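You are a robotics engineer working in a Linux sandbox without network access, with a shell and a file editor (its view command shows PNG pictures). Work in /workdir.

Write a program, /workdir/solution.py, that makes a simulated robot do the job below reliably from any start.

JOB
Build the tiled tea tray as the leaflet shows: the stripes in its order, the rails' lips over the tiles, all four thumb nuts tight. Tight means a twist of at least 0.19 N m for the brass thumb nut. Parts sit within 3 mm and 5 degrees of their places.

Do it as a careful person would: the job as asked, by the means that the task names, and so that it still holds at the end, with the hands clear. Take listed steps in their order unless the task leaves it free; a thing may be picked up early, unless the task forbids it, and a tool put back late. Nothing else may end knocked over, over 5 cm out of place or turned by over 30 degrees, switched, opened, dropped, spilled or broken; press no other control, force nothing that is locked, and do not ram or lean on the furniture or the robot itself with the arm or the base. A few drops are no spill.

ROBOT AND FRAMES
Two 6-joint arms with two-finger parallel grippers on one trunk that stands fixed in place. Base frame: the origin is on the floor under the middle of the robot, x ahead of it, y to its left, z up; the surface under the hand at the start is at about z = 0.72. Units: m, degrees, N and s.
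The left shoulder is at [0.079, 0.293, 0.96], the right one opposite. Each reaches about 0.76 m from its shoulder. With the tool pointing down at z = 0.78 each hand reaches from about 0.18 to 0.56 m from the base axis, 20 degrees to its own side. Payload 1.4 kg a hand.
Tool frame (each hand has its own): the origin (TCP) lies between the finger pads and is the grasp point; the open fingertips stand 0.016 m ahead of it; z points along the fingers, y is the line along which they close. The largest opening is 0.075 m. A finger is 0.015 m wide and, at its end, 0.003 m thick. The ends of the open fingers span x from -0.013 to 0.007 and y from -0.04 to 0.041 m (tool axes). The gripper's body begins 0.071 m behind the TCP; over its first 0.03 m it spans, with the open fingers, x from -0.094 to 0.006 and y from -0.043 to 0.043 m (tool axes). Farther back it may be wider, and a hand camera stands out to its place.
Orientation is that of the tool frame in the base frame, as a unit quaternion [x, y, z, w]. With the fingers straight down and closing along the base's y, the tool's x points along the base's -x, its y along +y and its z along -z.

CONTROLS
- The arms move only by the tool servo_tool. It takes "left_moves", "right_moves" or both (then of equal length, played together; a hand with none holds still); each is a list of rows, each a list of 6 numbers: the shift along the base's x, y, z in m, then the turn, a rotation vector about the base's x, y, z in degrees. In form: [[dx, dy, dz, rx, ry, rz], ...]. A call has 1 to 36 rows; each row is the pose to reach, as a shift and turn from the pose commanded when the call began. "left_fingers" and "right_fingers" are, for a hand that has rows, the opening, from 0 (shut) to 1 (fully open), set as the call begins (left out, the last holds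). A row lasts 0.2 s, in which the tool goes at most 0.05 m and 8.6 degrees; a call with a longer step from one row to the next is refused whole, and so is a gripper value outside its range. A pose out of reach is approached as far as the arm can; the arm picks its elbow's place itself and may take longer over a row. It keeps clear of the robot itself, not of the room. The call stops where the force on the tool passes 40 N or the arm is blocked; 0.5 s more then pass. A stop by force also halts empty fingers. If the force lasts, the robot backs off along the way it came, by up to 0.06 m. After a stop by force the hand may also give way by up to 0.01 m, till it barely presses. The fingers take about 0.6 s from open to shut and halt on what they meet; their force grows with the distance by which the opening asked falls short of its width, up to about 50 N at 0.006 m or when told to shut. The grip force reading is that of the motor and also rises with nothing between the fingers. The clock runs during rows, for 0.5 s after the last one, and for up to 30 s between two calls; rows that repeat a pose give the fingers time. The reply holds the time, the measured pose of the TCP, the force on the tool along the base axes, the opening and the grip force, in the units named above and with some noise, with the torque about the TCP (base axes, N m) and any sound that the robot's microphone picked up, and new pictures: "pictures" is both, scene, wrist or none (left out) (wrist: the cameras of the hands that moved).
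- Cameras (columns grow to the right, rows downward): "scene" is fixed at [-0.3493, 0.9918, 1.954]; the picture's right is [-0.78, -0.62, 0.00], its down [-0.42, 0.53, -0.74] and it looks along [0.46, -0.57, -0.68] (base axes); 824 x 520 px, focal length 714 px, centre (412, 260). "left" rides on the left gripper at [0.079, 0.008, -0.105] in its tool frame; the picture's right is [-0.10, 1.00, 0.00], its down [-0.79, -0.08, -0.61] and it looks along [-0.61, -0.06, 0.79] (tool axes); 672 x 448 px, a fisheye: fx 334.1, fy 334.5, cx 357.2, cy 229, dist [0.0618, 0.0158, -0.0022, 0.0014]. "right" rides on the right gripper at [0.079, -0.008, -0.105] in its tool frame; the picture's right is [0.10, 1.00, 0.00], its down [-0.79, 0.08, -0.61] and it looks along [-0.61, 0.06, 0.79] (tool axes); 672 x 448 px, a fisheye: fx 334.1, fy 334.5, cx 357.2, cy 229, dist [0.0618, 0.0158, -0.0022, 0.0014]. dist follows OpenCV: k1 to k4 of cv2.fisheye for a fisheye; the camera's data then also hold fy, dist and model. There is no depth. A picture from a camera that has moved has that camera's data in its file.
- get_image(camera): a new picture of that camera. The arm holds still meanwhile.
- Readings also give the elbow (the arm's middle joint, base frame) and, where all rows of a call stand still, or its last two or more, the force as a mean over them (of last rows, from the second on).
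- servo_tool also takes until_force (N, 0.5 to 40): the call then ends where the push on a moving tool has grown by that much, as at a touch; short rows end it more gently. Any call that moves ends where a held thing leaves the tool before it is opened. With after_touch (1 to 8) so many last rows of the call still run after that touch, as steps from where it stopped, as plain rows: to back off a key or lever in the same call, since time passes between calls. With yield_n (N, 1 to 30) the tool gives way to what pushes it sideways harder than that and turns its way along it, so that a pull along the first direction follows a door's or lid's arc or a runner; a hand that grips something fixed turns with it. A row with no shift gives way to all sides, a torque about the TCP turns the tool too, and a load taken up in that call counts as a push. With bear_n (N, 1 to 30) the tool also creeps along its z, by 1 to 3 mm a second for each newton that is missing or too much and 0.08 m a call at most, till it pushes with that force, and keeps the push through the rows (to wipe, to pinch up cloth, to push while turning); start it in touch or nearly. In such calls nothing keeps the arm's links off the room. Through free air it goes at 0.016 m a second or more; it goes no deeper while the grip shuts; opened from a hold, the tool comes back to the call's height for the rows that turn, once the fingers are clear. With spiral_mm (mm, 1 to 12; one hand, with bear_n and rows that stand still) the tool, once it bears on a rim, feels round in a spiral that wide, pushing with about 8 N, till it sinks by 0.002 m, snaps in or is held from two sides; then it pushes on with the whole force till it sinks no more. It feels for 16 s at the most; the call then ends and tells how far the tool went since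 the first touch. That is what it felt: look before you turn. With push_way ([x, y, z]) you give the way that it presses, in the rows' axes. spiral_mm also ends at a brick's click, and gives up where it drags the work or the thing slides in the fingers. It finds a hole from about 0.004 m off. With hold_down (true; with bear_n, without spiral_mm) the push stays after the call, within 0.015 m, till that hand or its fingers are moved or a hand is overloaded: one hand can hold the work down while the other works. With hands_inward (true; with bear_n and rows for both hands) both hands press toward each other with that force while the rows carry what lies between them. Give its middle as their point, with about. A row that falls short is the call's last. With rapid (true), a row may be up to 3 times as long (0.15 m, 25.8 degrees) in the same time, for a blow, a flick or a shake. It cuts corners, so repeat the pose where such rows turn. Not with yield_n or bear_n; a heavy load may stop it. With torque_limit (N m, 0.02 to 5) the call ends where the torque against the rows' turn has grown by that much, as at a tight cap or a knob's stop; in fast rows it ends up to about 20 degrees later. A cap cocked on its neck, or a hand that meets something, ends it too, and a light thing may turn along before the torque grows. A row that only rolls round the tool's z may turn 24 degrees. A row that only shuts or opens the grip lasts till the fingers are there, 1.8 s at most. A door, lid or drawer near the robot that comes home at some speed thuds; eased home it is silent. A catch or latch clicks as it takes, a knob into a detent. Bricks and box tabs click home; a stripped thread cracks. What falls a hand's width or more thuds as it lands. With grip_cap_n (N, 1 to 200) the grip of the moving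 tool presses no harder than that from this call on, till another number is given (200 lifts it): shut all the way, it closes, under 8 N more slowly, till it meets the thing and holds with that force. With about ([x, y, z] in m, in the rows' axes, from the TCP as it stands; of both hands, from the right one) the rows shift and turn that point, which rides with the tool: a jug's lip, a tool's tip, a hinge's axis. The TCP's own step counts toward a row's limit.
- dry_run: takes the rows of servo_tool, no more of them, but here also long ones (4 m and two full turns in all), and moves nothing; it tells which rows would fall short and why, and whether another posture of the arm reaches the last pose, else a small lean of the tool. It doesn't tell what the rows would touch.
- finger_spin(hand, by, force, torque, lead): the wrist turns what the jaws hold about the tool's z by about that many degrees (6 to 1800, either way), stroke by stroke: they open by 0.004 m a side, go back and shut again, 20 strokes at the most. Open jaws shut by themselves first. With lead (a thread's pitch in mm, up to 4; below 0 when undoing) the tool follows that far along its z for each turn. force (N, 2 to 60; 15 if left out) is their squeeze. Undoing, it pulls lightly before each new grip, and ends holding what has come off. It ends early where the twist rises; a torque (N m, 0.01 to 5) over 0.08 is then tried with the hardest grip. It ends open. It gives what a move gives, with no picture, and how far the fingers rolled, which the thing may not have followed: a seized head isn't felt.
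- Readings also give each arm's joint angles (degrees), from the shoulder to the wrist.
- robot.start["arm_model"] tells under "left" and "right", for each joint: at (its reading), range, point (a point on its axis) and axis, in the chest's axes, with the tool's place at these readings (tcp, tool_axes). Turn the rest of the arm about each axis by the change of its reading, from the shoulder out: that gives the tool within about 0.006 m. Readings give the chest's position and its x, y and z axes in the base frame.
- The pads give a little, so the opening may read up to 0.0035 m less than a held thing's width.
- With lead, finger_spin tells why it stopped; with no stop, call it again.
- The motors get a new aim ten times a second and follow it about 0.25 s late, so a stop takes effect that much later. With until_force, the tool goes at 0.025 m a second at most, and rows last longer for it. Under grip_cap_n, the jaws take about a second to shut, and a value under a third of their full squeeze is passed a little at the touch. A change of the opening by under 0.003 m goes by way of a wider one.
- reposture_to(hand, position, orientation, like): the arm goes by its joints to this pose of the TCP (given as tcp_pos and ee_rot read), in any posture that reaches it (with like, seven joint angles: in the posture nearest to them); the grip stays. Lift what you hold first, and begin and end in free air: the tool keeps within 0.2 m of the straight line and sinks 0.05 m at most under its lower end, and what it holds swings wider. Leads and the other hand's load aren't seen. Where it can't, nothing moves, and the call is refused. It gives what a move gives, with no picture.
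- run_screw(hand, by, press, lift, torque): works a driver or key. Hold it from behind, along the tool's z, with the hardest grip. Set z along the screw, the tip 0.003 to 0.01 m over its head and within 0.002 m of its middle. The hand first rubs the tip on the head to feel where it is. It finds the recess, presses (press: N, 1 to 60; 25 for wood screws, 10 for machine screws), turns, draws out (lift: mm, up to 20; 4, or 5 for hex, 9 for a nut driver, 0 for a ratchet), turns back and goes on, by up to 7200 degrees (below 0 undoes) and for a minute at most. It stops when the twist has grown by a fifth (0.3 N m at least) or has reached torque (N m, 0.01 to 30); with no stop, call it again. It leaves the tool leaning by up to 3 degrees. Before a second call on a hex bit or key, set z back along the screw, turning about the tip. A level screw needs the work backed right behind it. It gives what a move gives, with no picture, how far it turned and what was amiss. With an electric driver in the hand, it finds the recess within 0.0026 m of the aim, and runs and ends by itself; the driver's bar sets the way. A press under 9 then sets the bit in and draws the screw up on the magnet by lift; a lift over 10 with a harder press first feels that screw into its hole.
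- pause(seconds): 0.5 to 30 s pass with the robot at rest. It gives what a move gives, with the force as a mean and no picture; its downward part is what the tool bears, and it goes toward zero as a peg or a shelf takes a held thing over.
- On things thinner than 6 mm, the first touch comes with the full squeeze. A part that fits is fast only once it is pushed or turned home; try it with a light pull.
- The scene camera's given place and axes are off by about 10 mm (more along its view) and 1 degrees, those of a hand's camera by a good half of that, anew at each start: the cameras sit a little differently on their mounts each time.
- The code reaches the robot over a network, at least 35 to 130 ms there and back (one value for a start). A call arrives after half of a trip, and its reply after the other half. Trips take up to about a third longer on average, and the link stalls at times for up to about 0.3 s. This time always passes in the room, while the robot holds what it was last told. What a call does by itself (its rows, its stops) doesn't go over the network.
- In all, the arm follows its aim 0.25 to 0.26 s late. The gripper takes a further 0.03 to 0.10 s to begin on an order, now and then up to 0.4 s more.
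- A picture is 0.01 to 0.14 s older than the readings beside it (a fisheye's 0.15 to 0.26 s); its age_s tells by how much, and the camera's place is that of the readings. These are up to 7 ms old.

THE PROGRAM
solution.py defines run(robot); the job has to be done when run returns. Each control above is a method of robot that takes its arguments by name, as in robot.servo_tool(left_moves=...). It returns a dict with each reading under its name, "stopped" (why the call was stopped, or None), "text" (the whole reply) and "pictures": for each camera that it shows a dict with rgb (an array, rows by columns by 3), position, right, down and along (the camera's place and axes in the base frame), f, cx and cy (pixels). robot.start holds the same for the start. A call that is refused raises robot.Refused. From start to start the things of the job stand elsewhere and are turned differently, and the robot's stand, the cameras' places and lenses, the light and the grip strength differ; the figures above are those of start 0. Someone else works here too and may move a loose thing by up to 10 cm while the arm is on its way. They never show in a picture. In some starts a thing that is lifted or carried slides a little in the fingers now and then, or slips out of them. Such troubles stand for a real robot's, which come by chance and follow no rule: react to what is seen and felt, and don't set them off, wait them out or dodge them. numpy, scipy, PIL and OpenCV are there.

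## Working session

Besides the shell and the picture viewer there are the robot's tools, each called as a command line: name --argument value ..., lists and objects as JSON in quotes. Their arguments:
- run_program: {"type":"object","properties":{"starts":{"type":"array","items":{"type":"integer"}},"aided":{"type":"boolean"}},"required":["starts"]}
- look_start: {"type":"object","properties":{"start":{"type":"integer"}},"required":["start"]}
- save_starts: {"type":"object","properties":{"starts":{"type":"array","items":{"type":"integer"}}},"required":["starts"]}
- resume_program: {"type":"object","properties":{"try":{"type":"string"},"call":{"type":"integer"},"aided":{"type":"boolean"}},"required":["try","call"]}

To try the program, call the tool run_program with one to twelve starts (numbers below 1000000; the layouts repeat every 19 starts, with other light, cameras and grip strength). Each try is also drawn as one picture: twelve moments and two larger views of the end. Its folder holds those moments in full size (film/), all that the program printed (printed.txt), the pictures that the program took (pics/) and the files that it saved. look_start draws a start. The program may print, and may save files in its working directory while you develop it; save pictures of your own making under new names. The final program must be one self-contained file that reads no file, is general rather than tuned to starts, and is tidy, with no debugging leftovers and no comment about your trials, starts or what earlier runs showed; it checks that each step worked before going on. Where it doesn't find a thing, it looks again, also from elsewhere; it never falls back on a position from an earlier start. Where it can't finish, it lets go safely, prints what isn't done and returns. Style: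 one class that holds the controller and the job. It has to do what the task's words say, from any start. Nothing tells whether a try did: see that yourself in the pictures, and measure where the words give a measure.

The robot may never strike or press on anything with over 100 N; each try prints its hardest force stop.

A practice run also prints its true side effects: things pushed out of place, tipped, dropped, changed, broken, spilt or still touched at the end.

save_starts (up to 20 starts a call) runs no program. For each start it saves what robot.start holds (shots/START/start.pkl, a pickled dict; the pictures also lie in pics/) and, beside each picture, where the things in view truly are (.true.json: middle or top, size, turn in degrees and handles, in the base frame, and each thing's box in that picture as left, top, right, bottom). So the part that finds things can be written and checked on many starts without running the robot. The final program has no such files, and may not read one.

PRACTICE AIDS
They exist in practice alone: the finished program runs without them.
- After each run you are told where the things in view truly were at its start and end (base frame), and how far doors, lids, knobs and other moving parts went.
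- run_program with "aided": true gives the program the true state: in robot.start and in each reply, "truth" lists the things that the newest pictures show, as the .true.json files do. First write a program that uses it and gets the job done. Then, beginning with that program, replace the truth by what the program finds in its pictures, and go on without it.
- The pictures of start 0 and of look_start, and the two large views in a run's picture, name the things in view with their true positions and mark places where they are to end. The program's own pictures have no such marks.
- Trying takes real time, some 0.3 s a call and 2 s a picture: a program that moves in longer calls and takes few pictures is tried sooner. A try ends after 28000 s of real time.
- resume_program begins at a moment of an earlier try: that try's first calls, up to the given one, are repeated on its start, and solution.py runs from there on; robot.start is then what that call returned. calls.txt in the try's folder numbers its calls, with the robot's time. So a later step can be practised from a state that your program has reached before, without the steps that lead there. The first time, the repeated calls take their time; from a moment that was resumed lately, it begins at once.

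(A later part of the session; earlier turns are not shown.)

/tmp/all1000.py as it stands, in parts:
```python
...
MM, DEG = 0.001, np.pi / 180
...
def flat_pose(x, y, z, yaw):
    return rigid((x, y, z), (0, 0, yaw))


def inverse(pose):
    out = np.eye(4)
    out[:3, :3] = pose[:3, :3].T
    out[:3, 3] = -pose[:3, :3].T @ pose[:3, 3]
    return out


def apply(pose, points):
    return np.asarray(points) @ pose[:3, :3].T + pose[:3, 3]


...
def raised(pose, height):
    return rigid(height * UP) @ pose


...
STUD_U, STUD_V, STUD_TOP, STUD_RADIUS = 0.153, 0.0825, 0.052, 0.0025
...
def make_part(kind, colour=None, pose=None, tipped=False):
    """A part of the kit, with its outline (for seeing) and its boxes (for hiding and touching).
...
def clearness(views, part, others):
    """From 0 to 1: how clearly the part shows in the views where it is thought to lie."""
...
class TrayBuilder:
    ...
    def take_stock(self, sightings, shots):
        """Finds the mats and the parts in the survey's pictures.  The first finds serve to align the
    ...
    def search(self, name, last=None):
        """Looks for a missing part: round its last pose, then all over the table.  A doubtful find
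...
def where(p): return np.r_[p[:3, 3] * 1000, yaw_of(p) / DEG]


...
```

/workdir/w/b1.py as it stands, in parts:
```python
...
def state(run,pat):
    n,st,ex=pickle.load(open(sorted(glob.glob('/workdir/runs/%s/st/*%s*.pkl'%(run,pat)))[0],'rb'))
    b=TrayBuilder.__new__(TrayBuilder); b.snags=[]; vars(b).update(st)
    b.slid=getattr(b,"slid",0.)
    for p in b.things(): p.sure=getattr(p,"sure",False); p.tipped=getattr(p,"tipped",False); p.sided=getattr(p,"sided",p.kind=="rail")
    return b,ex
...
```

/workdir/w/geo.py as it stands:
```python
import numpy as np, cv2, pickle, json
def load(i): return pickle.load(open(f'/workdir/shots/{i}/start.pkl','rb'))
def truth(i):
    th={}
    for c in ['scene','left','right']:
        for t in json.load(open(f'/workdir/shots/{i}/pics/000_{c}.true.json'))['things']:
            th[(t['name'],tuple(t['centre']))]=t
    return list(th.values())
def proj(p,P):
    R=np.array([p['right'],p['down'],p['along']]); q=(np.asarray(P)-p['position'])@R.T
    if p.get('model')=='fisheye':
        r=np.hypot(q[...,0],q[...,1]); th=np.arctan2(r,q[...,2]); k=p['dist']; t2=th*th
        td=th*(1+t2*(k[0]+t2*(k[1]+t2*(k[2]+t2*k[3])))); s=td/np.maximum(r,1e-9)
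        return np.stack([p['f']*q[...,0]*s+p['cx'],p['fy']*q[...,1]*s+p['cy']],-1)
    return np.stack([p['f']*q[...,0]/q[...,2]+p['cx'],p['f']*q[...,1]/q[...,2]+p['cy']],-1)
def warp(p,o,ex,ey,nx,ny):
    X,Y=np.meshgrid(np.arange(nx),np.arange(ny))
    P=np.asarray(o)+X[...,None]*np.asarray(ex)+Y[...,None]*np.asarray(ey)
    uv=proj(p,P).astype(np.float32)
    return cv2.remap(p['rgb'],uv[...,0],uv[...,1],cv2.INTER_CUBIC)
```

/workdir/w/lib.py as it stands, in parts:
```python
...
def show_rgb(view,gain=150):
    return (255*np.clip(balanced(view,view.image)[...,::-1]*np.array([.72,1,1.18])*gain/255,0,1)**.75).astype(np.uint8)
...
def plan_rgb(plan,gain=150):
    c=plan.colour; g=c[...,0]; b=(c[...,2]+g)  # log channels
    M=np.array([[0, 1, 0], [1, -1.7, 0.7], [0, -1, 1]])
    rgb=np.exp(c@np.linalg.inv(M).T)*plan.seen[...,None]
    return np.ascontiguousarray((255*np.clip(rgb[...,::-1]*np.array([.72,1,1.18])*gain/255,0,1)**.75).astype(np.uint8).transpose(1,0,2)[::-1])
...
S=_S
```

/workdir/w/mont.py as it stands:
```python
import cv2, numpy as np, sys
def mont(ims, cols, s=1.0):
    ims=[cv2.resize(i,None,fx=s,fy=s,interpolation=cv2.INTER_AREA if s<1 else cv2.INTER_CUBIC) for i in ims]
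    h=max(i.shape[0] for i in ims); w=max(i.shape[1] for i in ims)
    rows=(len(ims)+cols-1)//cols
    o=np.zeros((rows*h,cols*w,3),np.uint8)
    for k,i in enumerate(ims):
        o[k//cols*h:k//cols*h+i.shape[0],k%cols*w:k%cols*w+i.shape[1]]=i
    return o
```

View /workdir/w/a.png

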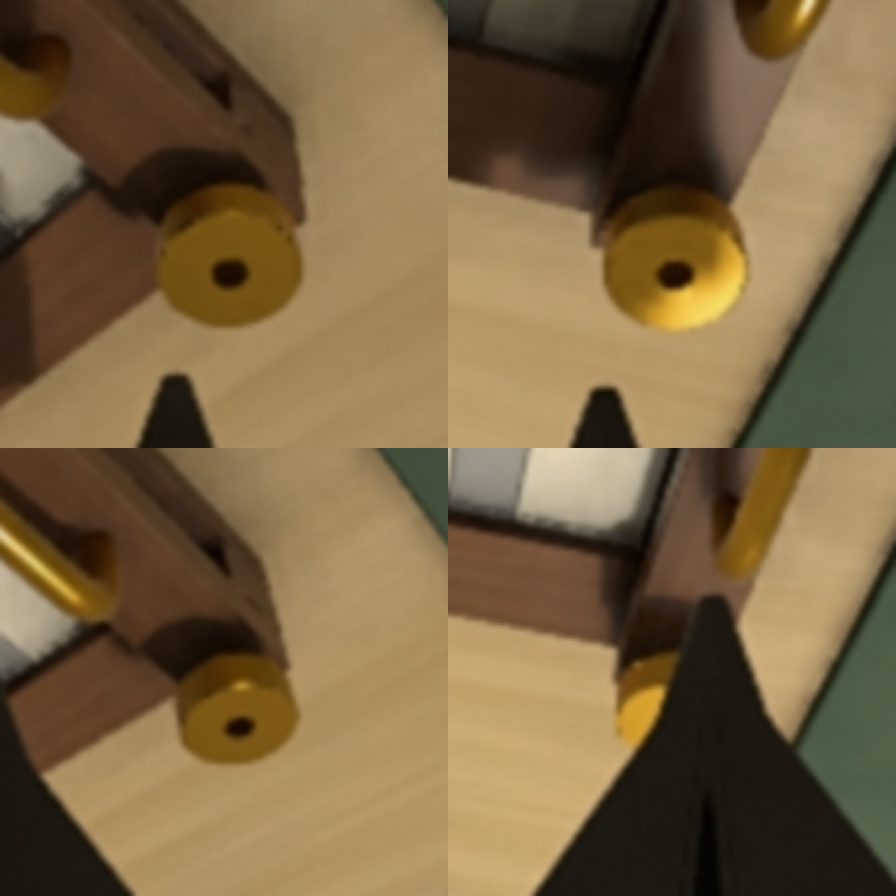

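```bash
cd /workdir/w; cat > d2.py <<'E'
import re,glob
for f in sorted(glob.glob('/workdir/runs/02*/log.txt')+glob.glob('/workdir/runs/019*/log.txt')):
    L=open(f).read().split('\n'); out=[]
    for i,l in enumerate(L):
        if 'NUT reference' in l:
            ref=l.split()[4]; pecks=[]; g=[]
            for m in L[i+1:]:
                if 'PECK nut' in m: pecks.append(re.search(r'ends \[(.*?)\]',m).group(1))
                if re.search(r' NUT [0-9]',m): g.append(m.split()[3]+'@'+m.split()[-1][:-1])
                if len(g)==2 or 'TROUBLE' in m or 'NUT reference' in m: break
            out.append('%s (%s) %s'%(ref,','.join(pecks),' '.join(g)))
    print(f.split('/')[3],' | '.join(out)[:330])
E
python d2.py
cat > d1.py <<'E'
from b1 import *
b,(views,place)=state('020_start141','0429_scan')
nut=make_part('nut'); seat=flat_pose(-STUD_U,STUD_V,.039,0)
for h in np.arange(0,.016,.001):
    nut.pose=raised(b.board.pose@seat,h); print(round(h*1000),[round(clearness([v],nut,[]),2) for v in views])
E
OMP_NUM_THREADS=1 python d1.py
```

```text
019_start119 1.27 (-7.6) 0.71@6.1 0.71@6.1 | 0.70 (-7.0) 0.82@6.6 0.64@6.3 | 1.22 (-6.9) 0.74@5.5 0.79@5.2 | -0.42 (-4.3) 0.80@5.9 0.68@5.2
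019_start120 1.15 (-7.9) 0.76@5.4 0.72@5.2 | 0.32 (-6.5) 0.80@6.0 0.75@6.1 | 0.24 (-7.3) 0.79@5.1 0.64@5.4 | -0.27 (-7.3) 0.81@5.8 0.66@5.7
019_start121 0.20 (-7.3) 0.76@5.6 0.72@6.0 | 0.16 (-7.3) 0.82@6.2 0.75@6.6 | 0.83 (-7.4) 0.85@5.8 0.72@5.2 | 0.10 (-7.0) 0.86@5.8 0.74@5.4
019_start122 0.47 (-7.3) 0.73@5.9 0.71@6.3 | 1.17 (-6.6) 0.82@6.9 0.73@6.6 | 0.05 (-0.1,-7.4) 0.82@4.8 0.76@5.3 | 0.20 (-6.9) 0.78@6.0 0.17@6.0
019_start123 0.16 (-7.7) 0.77@5.3 0.78@5.6 | 1.05 (-0.5,-7.4) 0.77@6.1 0.76@6.5 | -1.03 (-7.2) 0.86@5.3 0.69@5.4 | -0.55 (-7.1) 0.85@5.7 0.65@5.5
019_start124 
019_start125 1.21 (-7.7) 0.72@5.9 0.62@6.2 | 1.10 (-7.0) 0.75@6.2 0.77@6.4 | 0.32 (-6.6) 0.83@5.6 0.72@5.6 | -1.32 (-7.5) 0.86@5.8 0.70@5.6
019_start126 0.49 (-0.1,-7.7) 0.78@5.7 0.75@6.1 | 1.10 (-7.6) 0.79@6.2 0.78@6.3 | -1.77 (-6.0) 0.70@5.3 0.72@5.0 | 0.43 (-7.1) 0.80@6.1 0.72@5.1
019_start127 1.56 (-7.7) 0.73@5.3 0.67@5.8 | -0.71 (-7.2) 0.77@6.0 0.71@6.3 | -0.16 (-7.1) 0.79@5.5 0.71@5.1 | 0.47 (-0.1,-0.1,-0.3,-7.0) 0.84@5.6 0.68@5.7
019_start128 1.07 (-7.8) 0.76@5.6 0.71@5.9 | 0.06 (-7.1) 0.78@6.0 0.76@6.5 | -1.66 (-7.8) 0.84@5.4 0.64@5.2 | 0.36 (-6.8) 0.85@5.6 0.73@5.3
019_start129 
019_start134 1.84 (-7.6) 0.71@5.9 0.67@6.1 | -0.63 (-7.1) 0.82@6.3 0.67@5.8 | 2.71 (1.3,-1.2,1.0,-1.9,-3.7) 
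020_start130 
020_start131 0.65 (-0.1,-0.1,-5.6) 0.73@5.3 0.72@5.7 | 1.30 (-0.3,-0.2,-0.2,-7.2) 0.75@6.0 0.75@6.5 | 0.94 (-7.0) 0.80@5.3 0.69@5.2 | 0.51 (-7.3) 0.80@6.1 0.72@5.5
020_start132 -0.31 (-0.2,-7.7) 0.76@6.2 0.69@5.8 | 0.49 (-7.4) 0.83@6.1 0.74@6.4 | -1.35 (-7.4) 0.78@5.7 0.55@5.7 | -0.65 (-6.9) 0.87@5.6 0.73@5.6
020_start133 0.55 (-7.7) 0.72@6.0 0.60@6.1 | 0.26 (-7.5) 0.78@6.3 0.76@6.4 | 0.89 (-7.3) 0.77@5.0 0.68@5.3 | 0.21 (-6.8) 0.82@5.9 0.67@5.3
020_start135 1.68 (-7.5) 0.75@5.0 0.70@6.0 | 0.51 (-7.2) 0.83@5.7 0.76@6.5 | -0.39 (-7.1) 0.83@5.2 0.70@5.3 | -0.23 (-7.3) 0.84@5.6 0.72@5.5
020_start136 0.78 (-0.3,-6.8) 0.75@5.7 0.69@6.1 | -0.13 (-7.0) 0.76@6.5 0.72@6.6 | -0.23 (-7.0) 0.73@5.7 0.63@5.2 | 0.34 (-7.4) 0.83@6.1 0.69@5.6
020_start137 1.06 (0.4,-5.0) 0.64@5.4 0.61@6.0 | -0.09 (-7.4) 0.83@5.8 0.79@6.1 | -0.25 (-7.4) 0.75@5.6 0.48@5.6 | -0.42 (-6.9) 0.84@5.7 0.62@5.2
020_start138 0.70 (0.2,0.0,-7.6) 0.72@5.2 0.72@6.3 | 1.18 (-0.3,-6.1) 0.82@6.3 0.72@6.4 | 0.61 (-7.0) 0.71@5.4 0.74@5.1 | -0.33 (-7.4) 0.85@5.7 0.69@5.1
020_start139 -0.01 (-0.2,-0.1,-0.0,-0.1,-0.0,-7.7) 0.60@6.5 0.76@4.4 | 1.73 (-7.1) 0.75@6.9 0.74@5.0 | -1.76 (-7.0) 0.79@4.4 0.63@4.0 | -1.64 (-7.0) 0.88@4.6 0.70@3.9
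020_start140 1.94 (-0.1,-0.1,-0.3,-0.1,0.0,-7.7) 0.79@5.8 0.75@5.4 | 1.07 (-0.2,-0.2,-0.1,-7.1) 0.83@6.4 0.72@6.2 | 0.55 (-0.3,-0.1,-0.4,-7.0) 0.82@5.5 0.68@5.0 | -0.12 (-7.3) 0.81@5.4 0.64@5.4
020_start141 0.74 (-7.5) 0.71@6.2 0.69@5.9 | -4.65 (-3.6) 0.10@11.5 | 7.26 (4.5,4.3,4.2,4.2,4.2,4.2,4.0,4.1,4.4,4.1)  | 7.02 (3.8,4.0,3.7,3.9,3.8,4.0,3.9,3.8,3.8,3.7)  | 6.67 (3.7,3.6) 
020_start951 1.68 (0.4,-6.3) 0.72@6.4 0.75@6.2 | 0.50 (-7.4) 0.78@6.3 0.62@5.8 | -1.05 (-7.4) 0.75@5.6 0.53@4.8
0 [np.float64(0.25), np.float64(0.36)]
1 [np.float64(0.19), np.float64(0.3)]
2 [np.float64(0.21), np.float64(0.24)]
3 [np.float64(0.24), np.float64(0.24)]
4 [np.float64(0.35), np.float64(0.31)]
5 [np.float64(0.57), np.float64(0.46)]
6 [np.float64(0.78), np.float64(0.63)]
7 [np.float64(0.76), np.float64(0.67)]
8 [np.float64(0.55), np.float64(0.5)]
9 [np.float64(0.36), np.float64(0.33)]
10 [np.float64(0.23), np.float64(0.21)]
11 [np.float64(0.17), np.float64(0.17)]
12 [np.float64(0.14), np.float64(0.15)]
13 [np.float64(0.14), np.float64(0.13)]
14 [np.float64(0.14), np.float64(0.12)]
15 [np.float64(0.12), np.float64(0.1)]
```

View /workdir/runs/020_start951/film.png

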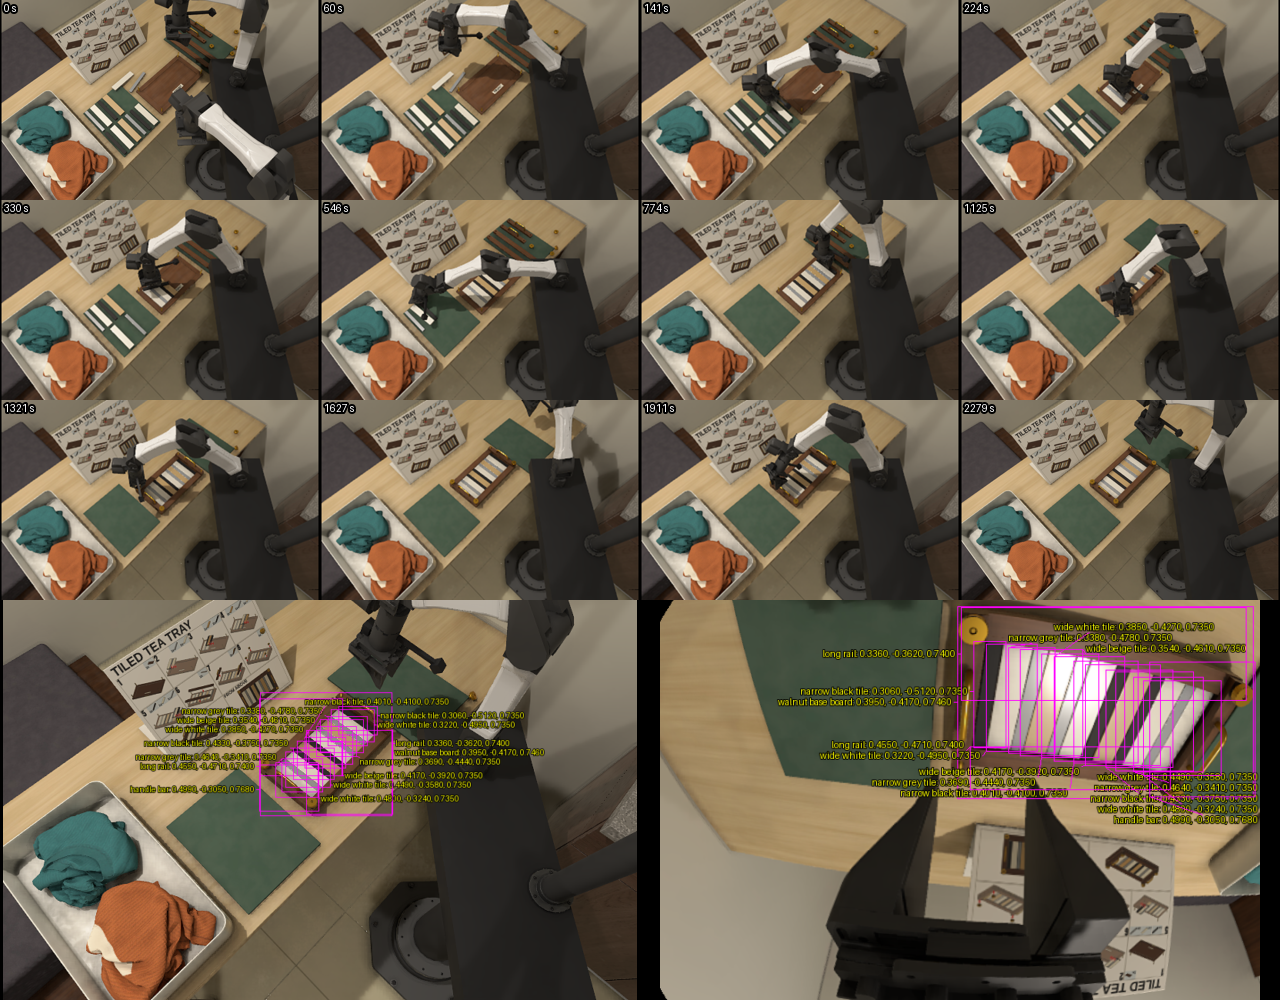

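```bash
cd /workdir; grep -E "stock|STEP (1[89]|2)|PLAN nut|scan|SLID|PUSH|STROKE|TROUBLE" runs/020_start951/log.txt | cut -c1-190 | head -90; grep -n "def hidden" -A22 src/c_vision.py; ls shots | head -50
```

```text
  20   78.6 stock 20 missing []
  20   78.6 stock 19 missing [('nut', None)]
  20   78.6 stock 19 missing [('nut', None)]
  21  110.9 TROUBLE the tile is not where it was
  25  121.0 scan [493.0 -196.7 720.0] found tile-white [518.5 -210.4 728.5 134.4] 0.86 missing [('nut', None)]
  53  174.6 STEP 2 tile 2
 113  279.9 PUSH tile-black right [685.6 -104.5 738.0] [-0.7 0.7 0.0] 25.20 cost 5.56
 120  302.2 scan [619.0 -36.5 720.0] found tile-black [614.3 -34.2 727.7 -45.0] 0.84 missing [('nut', None)]
 206  477.0 PUSH tile-white right [688.8 -144.4 738.0] [-0.8 -0.6 0.0] 12.00 cost 3.69
 214  517.7 scan [712.1 -198.9 720.0] found tile-white [712.1 -199.4 728.2 -40.2] 0.86 missing [('nut', None)]
 214  517.7 PUSH tile-white right [765.5 -244.6 738.5] [-0.8 0.6 0.0] 84.00 cost 7.66
 222  564.5 scan [648.0 -145.1 720.0] found tile-white [653.8 -145.4 728.4 -42.7] 0.91 missing [('nut', None)]
 230  606.0 PUSH tile-grey right [713.1 -121.2 738.0] [-0.6 -0.8 0.0] 54.00 cost 4.87
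 237  633.9 scan [730.6 -190.3 720.0] found tile-grey [730.1 -193.2 727.6 -23.3] 0.88 missing [('nut', None)]
 397 1031.7 STEP 18 nut 1
 397 1031.7 STROKE right 15 17
 398 1037.2 PLAN nut [-3.7 -559.1 720.0 -2.3] right cost 0.08 off 0.00 rot [0.0 0.0 0.0] spot None
 418 1072.2 STROKE right 15 17
 453 1207.6 STEP 19 nut 2
 454 1213.4 PLAN nut [110.8 -609.2 728.0 -2.4] right cost 0.13 off 0.00 rot [0.0 0.0 0.0] spot None
 465 1235.3 STROKE right 15 17
 511 1378.6 STEP 20 nut 3
 511 1378.6 STROKE right 15 0
 511 1378.6 PUSH rail right [297.1 -309.4 747.0] [0.7 -0.7 0.0] 17.00 cost 0.00
 521 1397.8 SLID 17.87
 521 1397.8 STROKE right 0 3
 521 1397.8 PUSH rail right [307.0 -324.7 747.0] [0.7 -0.7 0.0] 17.00 cost 0.00
 531 1417.8 SLID 55.34
 533 1427.2 scan [-63.8 -731.1 720.0] found nut [-58.1 -725.7 735.3 0.0] 0.68 missing [('nut', None)]
 535 1438.8 PLAN nut [-57.8 -724.2 720.0 0.0] right cost 0.00 off 0.00 rot [0.0 0.0 0.0] spot None
 548 1462.8 STROKE right 8 17
 589 1594.5 STEP 21 nut 4
 591 1603.0 scan [113.0 -603.9 720.0] found missing [('nut', None)]
 593 1611.1 scan [474.5 -629.7 720.0] found missing [('nut', None)]
 595 1619.3 scan [336.8 -774.8 720.0] found missing [('nut', None)]
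 597 1627.3 scan [124.4 -766.3 720.0] found missing [('nut', None)]
 599 1634.3 scan [249.0 -664.0 720.0] found missing [('nut', None)]
 601 1642.9 scan [292.3 -429.4 720.0] found nut [301.4 -551.3 769.6 -42.8] 0.46 missing [('nut', None)]
 603 1658.7 scan [301.4 -551.3 720.0] found nut [332.9 -578.5 768.3 -24.7] 0.53 missing []
 604 1672.7 TROUBLE the nut is not where it was
 608 1684.7 scan [332.7 -578.7 720.0] found missing [('nut', None)]
 610 1697.8 scan [113.0 -603.9 720.0] found missing [('nut', None)]
 612 1706.1 scan [474.5 -629.7 720.0] found missing [('nut', None)]
 614 1714.2 scan [336.8 -774.8 720.0] found missing [('nut', None)]
 616 1722.2 scan [124.4 -766.3 720.0] found missing [('nut', None)]
 618 1729.2 scan [249.0 -664.0 720.0] found missing [('nut', None)]
 620 1737.5 scan [292.3 -429.4 720.0] found nut [301.8 -552.2 770.1 -44.1] 0.48 missing []
 620 1737.5 TROUBLE the nut is out of reach
 624 1766.4 scan [301.8 -552.2 720.0] found nut [332.6 -577.3 766.7 -16.0] 0.53 missing []
 625 1778.7 TROUBLE the nut is not where it was
 629 1789.6 scan [333.7 -573.6 720.0] found nut [323.4 -573.6 766.5 2.2] 0.34 missing [('nut', None)]
 631 1802.8 scan [113.8 -601.5 720.0] found missing [('nut', None)]
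 633 1811.8 scan [475.3 -625.4 720.0] found missing [('nut', None)]
 635 1819.9 scan [338.5 -771.2 720.0] found missing [('nut', None)]
 637 1828.0 scan [126.0 -763.8 720.0] found missing [('nut', None)]
 639 1835.0 scan [250.1 -660.8 720.0] found missing [('nut', None)]
 641 1843.1 scan [292.2 -426.0 720.0] found nut [302.1 -548.5 771.5 -42.2] 0.44 missing [('nut', None)]
 643 1859.1 scan [565.5 -120.3 720.0] found missing [('nut', None)]
 645 1868.1 scan [612.2 -479.6 720.0] found missing [('nut', None)]
 647 1878.1 scan [749.1 -333.8 720.0] found nut [547.4 -315.1 799.0 -37.0] 0.66 missing []
 648 1887.4 TROUBLE the nut is not where it was
 652 1898.2 scan [547.3 -314.7 720.0] found nut [554.8 -310.7 776.0 -99.7] 0.52 missing []
 653 1910.5 TROUBLE the nut is not where it was
 657 1921.1 scan [555.2 -309.9 720.0] found nut [553.5 -313.9 776.7 -99.5] 0.46 missing [('nut', None)]
 659 1940.3 scan [113.8 -601.5 720.0] found nut [257.0 -468.9 739.9 0.0] 0.50 missing []
 659 1940.3 TROUBLE the nut is out of reach
 663 1954.5 scan [257.0 -468.9 720.0] found nut [280.7 -550.2 767.8 -18.1] 0.41 missing [('nut', None)]
 665 1972.5 scan [113.8 -601.5 720.0] found missing [('nut', None)]
 667 1981.2 scan [475.3 -625.4 720.0] found missing [('nut', None)]
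 669 1989.3 scan [338.5 -771.2 720.0] found missing [('nut', None)]
 671 1997.2 scan [126.0 -763.8 720.0] found missing [('nut', None)]
 673 2004.2 scan [250.1 -660.8 720.0] found missing [('nut', None)]
 675 2012.5 scan [292.2 -426.0 720.0] found nut [302.3 -548.3 770.9 -43.7] 0.42 missing [('nut', None)]
 677 2028.8 scan [565.5 -120.3 720.0] found missing [('nut', None)]
 679 2037.6 scan [612.2 -479.6 720.0] found missing [('nut', None)]
 681 2047.4 scan [749.1 -333.8 720.0] found nut [548.2 -313.8 799.2 -29.5] 0.65 missing []
 682 2056.4 TROUBLE the nut is not where it was
 686 2067.2 scan [548.4 -313.9 720.0] found nut [555.0 -310.1 775.5 -98.6] 0.48 missing [('nut', None)]
 688 2085.0 scan [113.8 -601.5 720.0] found nut [257.3 -469.0 739.9 0.0] 0.47 missing [('nut', None)]
 690 2093.1 scan [257.3 -469.0 720.0] found missing [('nut', None)]
 692 2107.5 scan [475.3 -625.4 720.0] found missing [('nut', None)]
 694 2115.5 scan [338.5 -771.2 720.0] found missing [('nut', None)]
 696 2123.5 scan [126.0 -763.8 720.0] found missing [('nut', None)]
 698 2130.4 scan [250.1 -660.8 720.0] found missing [('nut', None)]
 700 2138.6 scan [292.2 -426.0 720.0] found nut [583.9 -363.3 747.0 0.0] 0.84 missing []
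 701 2144.9 TROUBLE the nut is not where it was
 705 2154.6 scan [585.4 -362.1 720.0] found missing [('nut', None)]
 707 2167.5 scan [113.8 -601.5 720.0] found missing [('nut', None)]
 709 2176.1 scan [475.3 -625.4 720.0] found missing [('nut', None)]
 711 2184.1 scan [338.5 -771.2 720.0] found missing [('nut', None)]
89:def hidden(points, eye, parts):
90-    """Which of the points lie behind a part's box, as seen from the eye."""
91-    frames = np.array([inverse(part.pose) for part in parts for _ in part.boxes])
92-    boxes = np.concatenate([part.boxes for part in parts])
93-    start = points @ frames[:, :3, :3].transpose(0, 2, 1) + frames[:, None, :3, 3]
94-    ray = (frames[:, :3, :3] @ eye + frames[:, :3, 3])[:, None] - start + 1e-9
95-    low, high = (boxes[:, :1] + 3e-4 - start) / ray, (boxes[:, 1:] - 3e-4 - start) / ray
96-    enter, leave = np.minimum(low, high).max(-1), np.maximum(low, high).min(-1)
97-    return ((leave > np.maximum(enter, 0)) & (enter < 1)).any(0)
98-
99-
100-def visible_outline(view, part, others):
101-    """The samples of a part's edges that the view shows, in the base frame."""
102-    eye = apply(inverse(part.pose), view.pose[:3, 3])
103-    rows = NUT_UNDERSIDE if part.kind == 'nut' and eye[2] < 0 else part.outline
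104-    top, out, drop = rows[:, :3], rows[:, 3:6], rows[:, 6:7]
105-    along = np.cross(UP, out)
106-    across = eye - top - ((eye - top) * along).sum(1)[:, None] * along
107-    wall = np.maximum(view.focal[0] * np.abs(drop[:, 0]) * (unit(across) * out).sum(1) / norm(eye - top), 0)
108-    thin, wide = wall < 3, wall >= 3
109-    points = [top - 0.4 * drop * UP * (thin & (wall > 0))[:, None], (top - drop * UP)[wide]]
110-    tangents, inward = [along, along[wide]], [-out, np.sign(drop[wide]) * UP]
111-    noise = [np.where(thin, 0.4 + 0.3 * wall, 0.5), np.full(wide.sum(), 0.9)]
0
1
10
11
12
13
14
15
16
17
18
2
3
4
5
6
7
8
9
```

```bash
cd /workdir/w; cat > d1.py <<'E'
from b1 import *
b,(sightings,shots)=state('020_start951','shots')
S.log=True
views,plan=b.take_stock(sightings,shots)
for p in b.parts:
    if p.kind=='nut': print(where(p.pose),p.merit,apply(inverse(b.board.pose),p.pose[:3,3]))
im=plan_rgb(plan)
b2,(v2,place)=state('020_start951','0591_scan')
b3,(v3,place)=state('020_start951','0597_scan')
im=cv2.resize(im,None,fx=1344/im.shape[1],fy=1344/im.shape[1])
cv2.imwrite('a.png',np.vstack([im,np.hstack([show_rgb(v) for v in v2]),np.hstack(([show_rgb(v) for v in v3]*2)[:2])]))
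E
OMP_NUM_THREADS=1 python d1.py | cut -c1-200 | tail -40
```

```text
   0    0.0 lock right 0.00
   0    0.0 lock right 0.00
   0    0.0 lock right 0.00
   0    0.0 lock right 0.00
   0    0.0 lock right 0.00
   0    0.0 lock right 0.70
   0    0.0 fit rms 7 [6.3 8.7 10.6 1.4 2.0 1.3] (x0.1)
   0    0.0 lock right 0.00
   0    0.0 lock right 0.00
   0    0.0 lock right 0.00
   0    0.0 lock right 0.00
   0    0.0 lock right 0.00
   0    0.0 lock right 0.75
   0    0.0 fit rms 8 [7.2 8.8 10.5 1.2 2.0 1.5] (x0.1)
   0    0.0    nut [(0.36, 59, 730), (0.29, 0, 720), (0.28, 48, 727), (0.28, 42, 727), (0.25, 75, 733)]
   0    0.0    nut [(0.31, 45, 727), (0.3, 46, 726), (0.28, 26, 723), (0.27, 0, 719), (0.22, 90, 734)]
   0    0.0    nut [(0.6, 0, 730), (0.36, 38, 732), (0.34, 180, 743), (0.3, 53, 735)]
   0    0.0    nut [(0.47, 0, 723), (0.39, 25, 725), (0.39, 19, 725), (0.38, 15, 723), (0.28, 53, 728)]
   0    0.0    nut [(0.12, 0, 728), (0.08, 60, 737), (0.07, 118, 746), (0.07, 60, 737), (0.06, 180, 742)]
   0    0.0    nut [(0.09, 0, 729), (0.08, 48, 733), (0.07, 66, 738), (0.04, 96, 743), (0.04, 43, 733)]
   0    0.0    nut [(0.1, 38, 732), (0.1, 0, 727), (0.07, 44, 734), (0.07, 0, 720), (0.05, 129, 747)]
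   0    0.0    nut [(0.1, 108, 745), (0.1, 0, 728), (0.08, 84, 740), (0.07, 100, 744), (0.06, 92, 741)]
   0    0.0    nut [(0.11, 89, 748), (0.11, 88, 748), (0.1, 0, 733), (0.09, 101, 749), (0.08, 73, 744)]
   0    0.0    nut [(0.1, 90, 745), (0.09, 0, 733), (0.08, 100, 748), (0.06, 60, 743), (0.06, 0, 720)]
   0    0.0    nut [(0.16, 85, 733), (0.1, 99, 747), (0.1, 0, 733), (0.09, 95, 732), (0.07, 67, 742)]
   0    0.0    nut [(0.08, 0, 728), (0.07, 44, 731), (0.07, 40, 731), (0.05, 41, 732), (0.04, 106, 745)]
   0    0.0 stock 20 missing []
   0    0.0    nut [(0.71, 0, 721), (0.43, 180, 743), (0.4, 39, 723), (0.32, 0, 730), (0.31, 180, 734)]
   0    0.0 stock 19 missing [('nut', None)]
   0    0.0    nut [(0.74, 0, 721), (0.47, 180, 741), (0.43, 24, 721), (0.37, 180, 735), (0.32, 0, 729)]
   0    0.0 stock 19 missing [('nut', None)]
   0    0.0 fit rms 18 [10.2 6.4 7.4 1.0 1.6 1.6] (x0.1)
[ 111.08 -610.2   728.     -2.41] 0.9218271178765138 [ 0.34 -0.01  0.01]
[  -2.76 -559.    720.     -2.33] 0.8450157667236501 [ 0.39 -0.13  0.  ]
[ -63.75 -731.13  723.88  -16.79] 0.0 [ 0.55 -0.05  0.  ]
```

View /workdir/w/a.png

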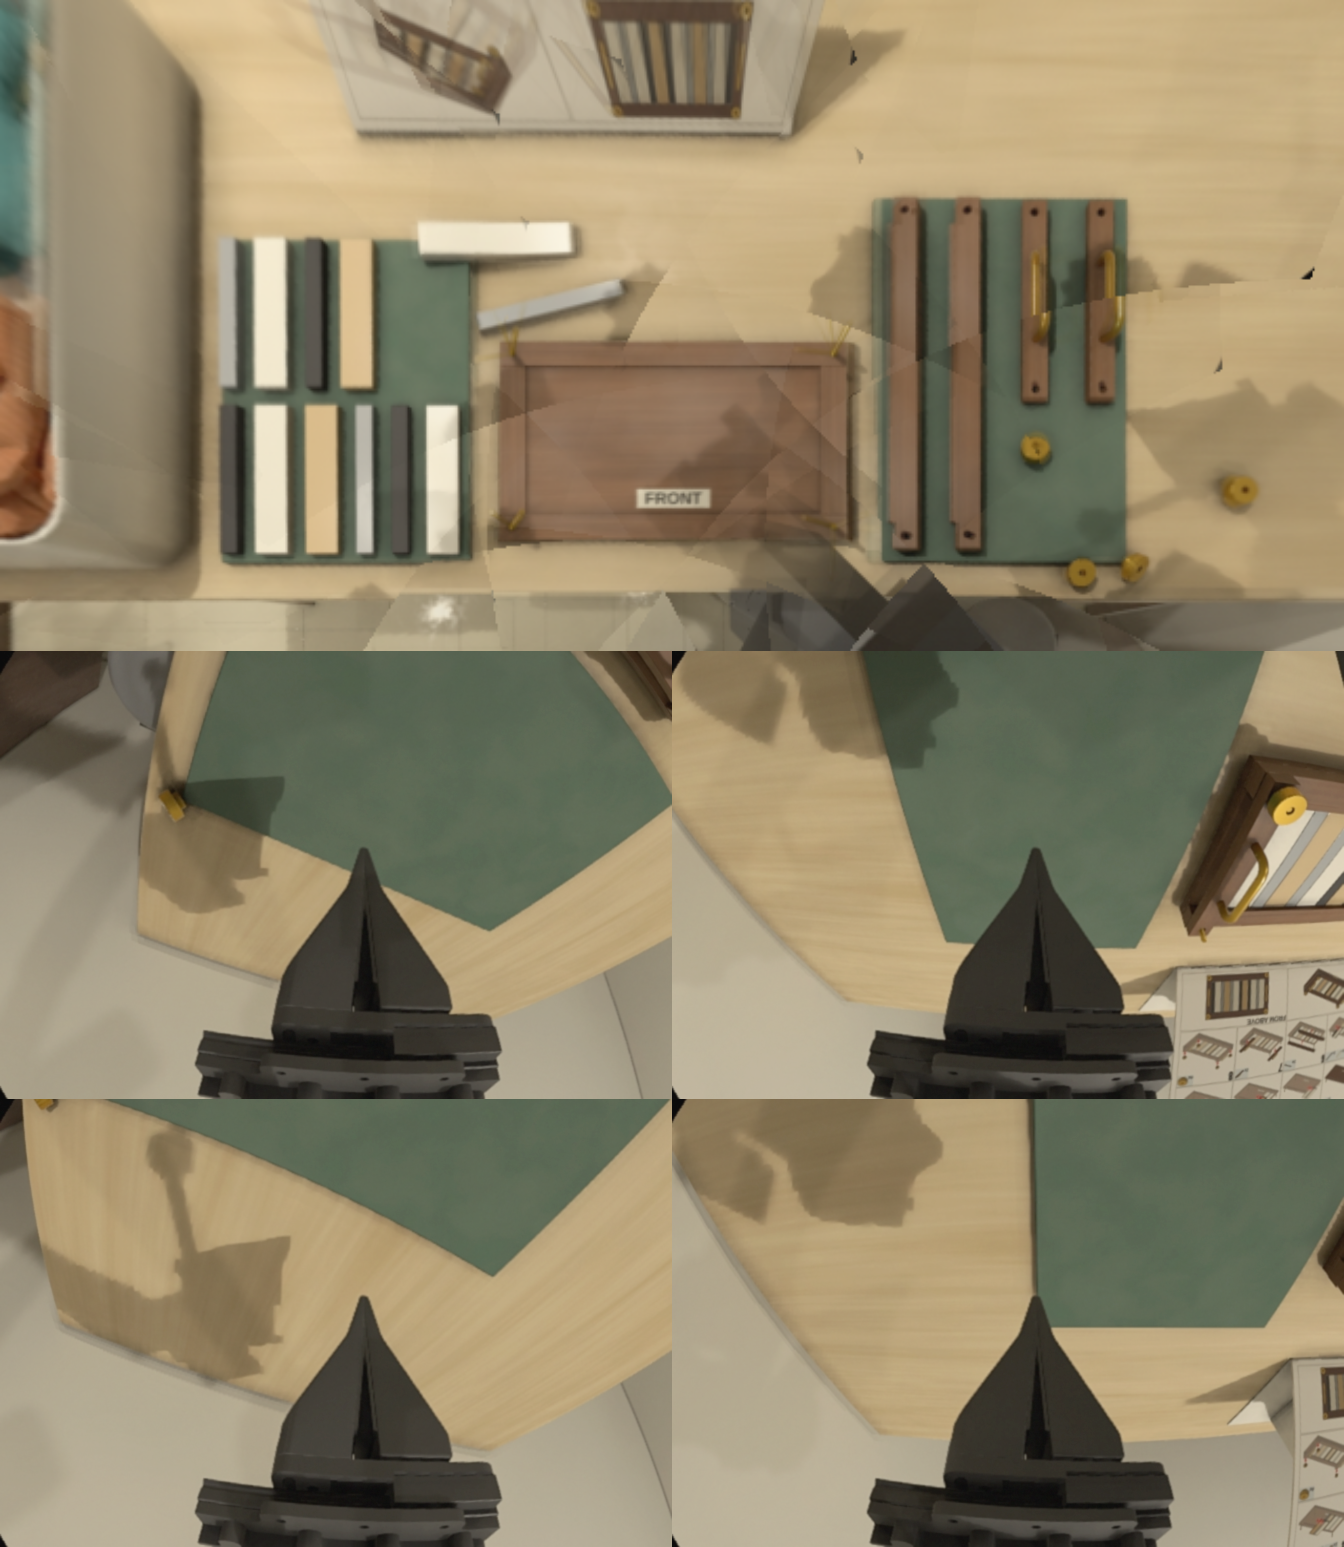

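```bash
cd /workdir/w; cat > d1.py <<'E'
from b1 import *
import lib
b,(sightings,shots)=state('020_start951','shots')
fg=lib.fit_guess; gp=lib.guess_places
def f(views,part,known,mats):
    p0=where(part.pose); r=fg(views,part,known,mats)
    if part.kind=='nut': print('fit',p0,'->',r and (where(r.pose),round(float(r.merit),2),np.arccos(r.pose[2,2].clip(-1,1))/DEG),part.merit)
    return r
def g(plan,wanted,known,tipped=False):
    r=gp(plan,wanted,known,tipped); print('known',[where(p.pose)[:3].round() for p in known if p.kind=='nut'],'guesses',[where(p.pose)[:2].round() for p in r if p.kind=='nut']); return r
lib.fit_guess=f; lib.guess_places=g
views,plan=b.take_stock(sightings,shots)
E
OMP_NUM_THREADS=1 python d1.py | cut -c1-400 | tail -40
```

```text
known [] guesses [array([ -48., -737.]), array([ -28., -610.]), array([ 122., -614.]), array([   5., -564.]), array([ 206., -788.]), array([ 202., -702.]), array([ 153., -754.]), array([ 252., -735.]), array([ 411., -199.]), array([ 323., -536.]), array([ 535., -316.]), array([ 228., -712.]), array([ 202., -420.])]
fit [ -47.53 -737.07  720.      0.  ] -> (array([ -49.15, -739.44,  729.55,  -14.36]), 0.42, np.float64(59.06242639563225)) 0.42386345467682607
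fit [ -27.75 -610.46  720.      0.  ] -> (array([ -20.87, -608.47,  726.52,   -1.14]), 0.44, np.float64(45.09783302219118)) 0.4353533314092157
fit [ 122.35 -613.88  728.      0.  ] -> (array([ 121.25, -611.12,  730.11,    0.  ]), 0.6, np.float64(0.0)) 0.6043888837051196
fit [   4.64 -564.09  720.      0.  ] -> (array([   4.22, -566.05,  723.13,    0.  ]), 0.47, np.float64(0.0)) 0.46825792206109385
fit [ 206.06 -787.93  728.      0.  ] -> None 0.14499908622810126
fit [ 201.73 -701.76  728.      0.  ] -> None 0.11497594342520952
fit [ 152.57 -754.36  728.      0.  ] -> None 0.16025489166575987
fit [ 252.4  -735.42  728.      0.  ] -> None 0.14663986651705052
fit [ 411.16 -199.42  733.      0.  ] -> None 0.21940942795711538
fit [ 323.5  -536.33  733.      0.  ] -> None 0.24661918606894223
fit [ 535.36 -315.5   733.      0.  ] -> None 0.25216491828439974
fit [ 227.56 -712.2   728.      0.  ] -> None 0.10322205406989773
fit [ 202.12 -420.15  772.      0.  ] -> None 0.0
known [array([ 124., -609.,  729.]), array([   7., -563.,  723.]), array([ -46., -738.,  725.])] guesses [array([ -41., -730.]), array([ -24., -606.]), array([ 411., -199.]), array([ 535., -316.]), array([ 323., -536.]), array([ 203., -419.])]
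fit [ -40.7  -729.76  724.13    0.  ] -> (array([ -40.84, -730.1 ,  721.49,    0.  ]), 0.71, np.float64(0.0)) 0.7074681767737835
known [array([ 124., -609.,  729.]), array([   8., -563.,  723.]), array([ -46., -737.,  724.])] guesses [array([ -38., -727.]), array([ -22., -605.]), array([ 411., -199.]), array([ 535., -316.]), array([ 323., -536.]), array([ 203., -419.])]
fit [ -37.97 -726.84  722.41    0.  ] -> (array([ -40.16, -729.56,  720.91,    0.  ]), 0.74, np.float64(0.0)) 0.7374117299509985
```

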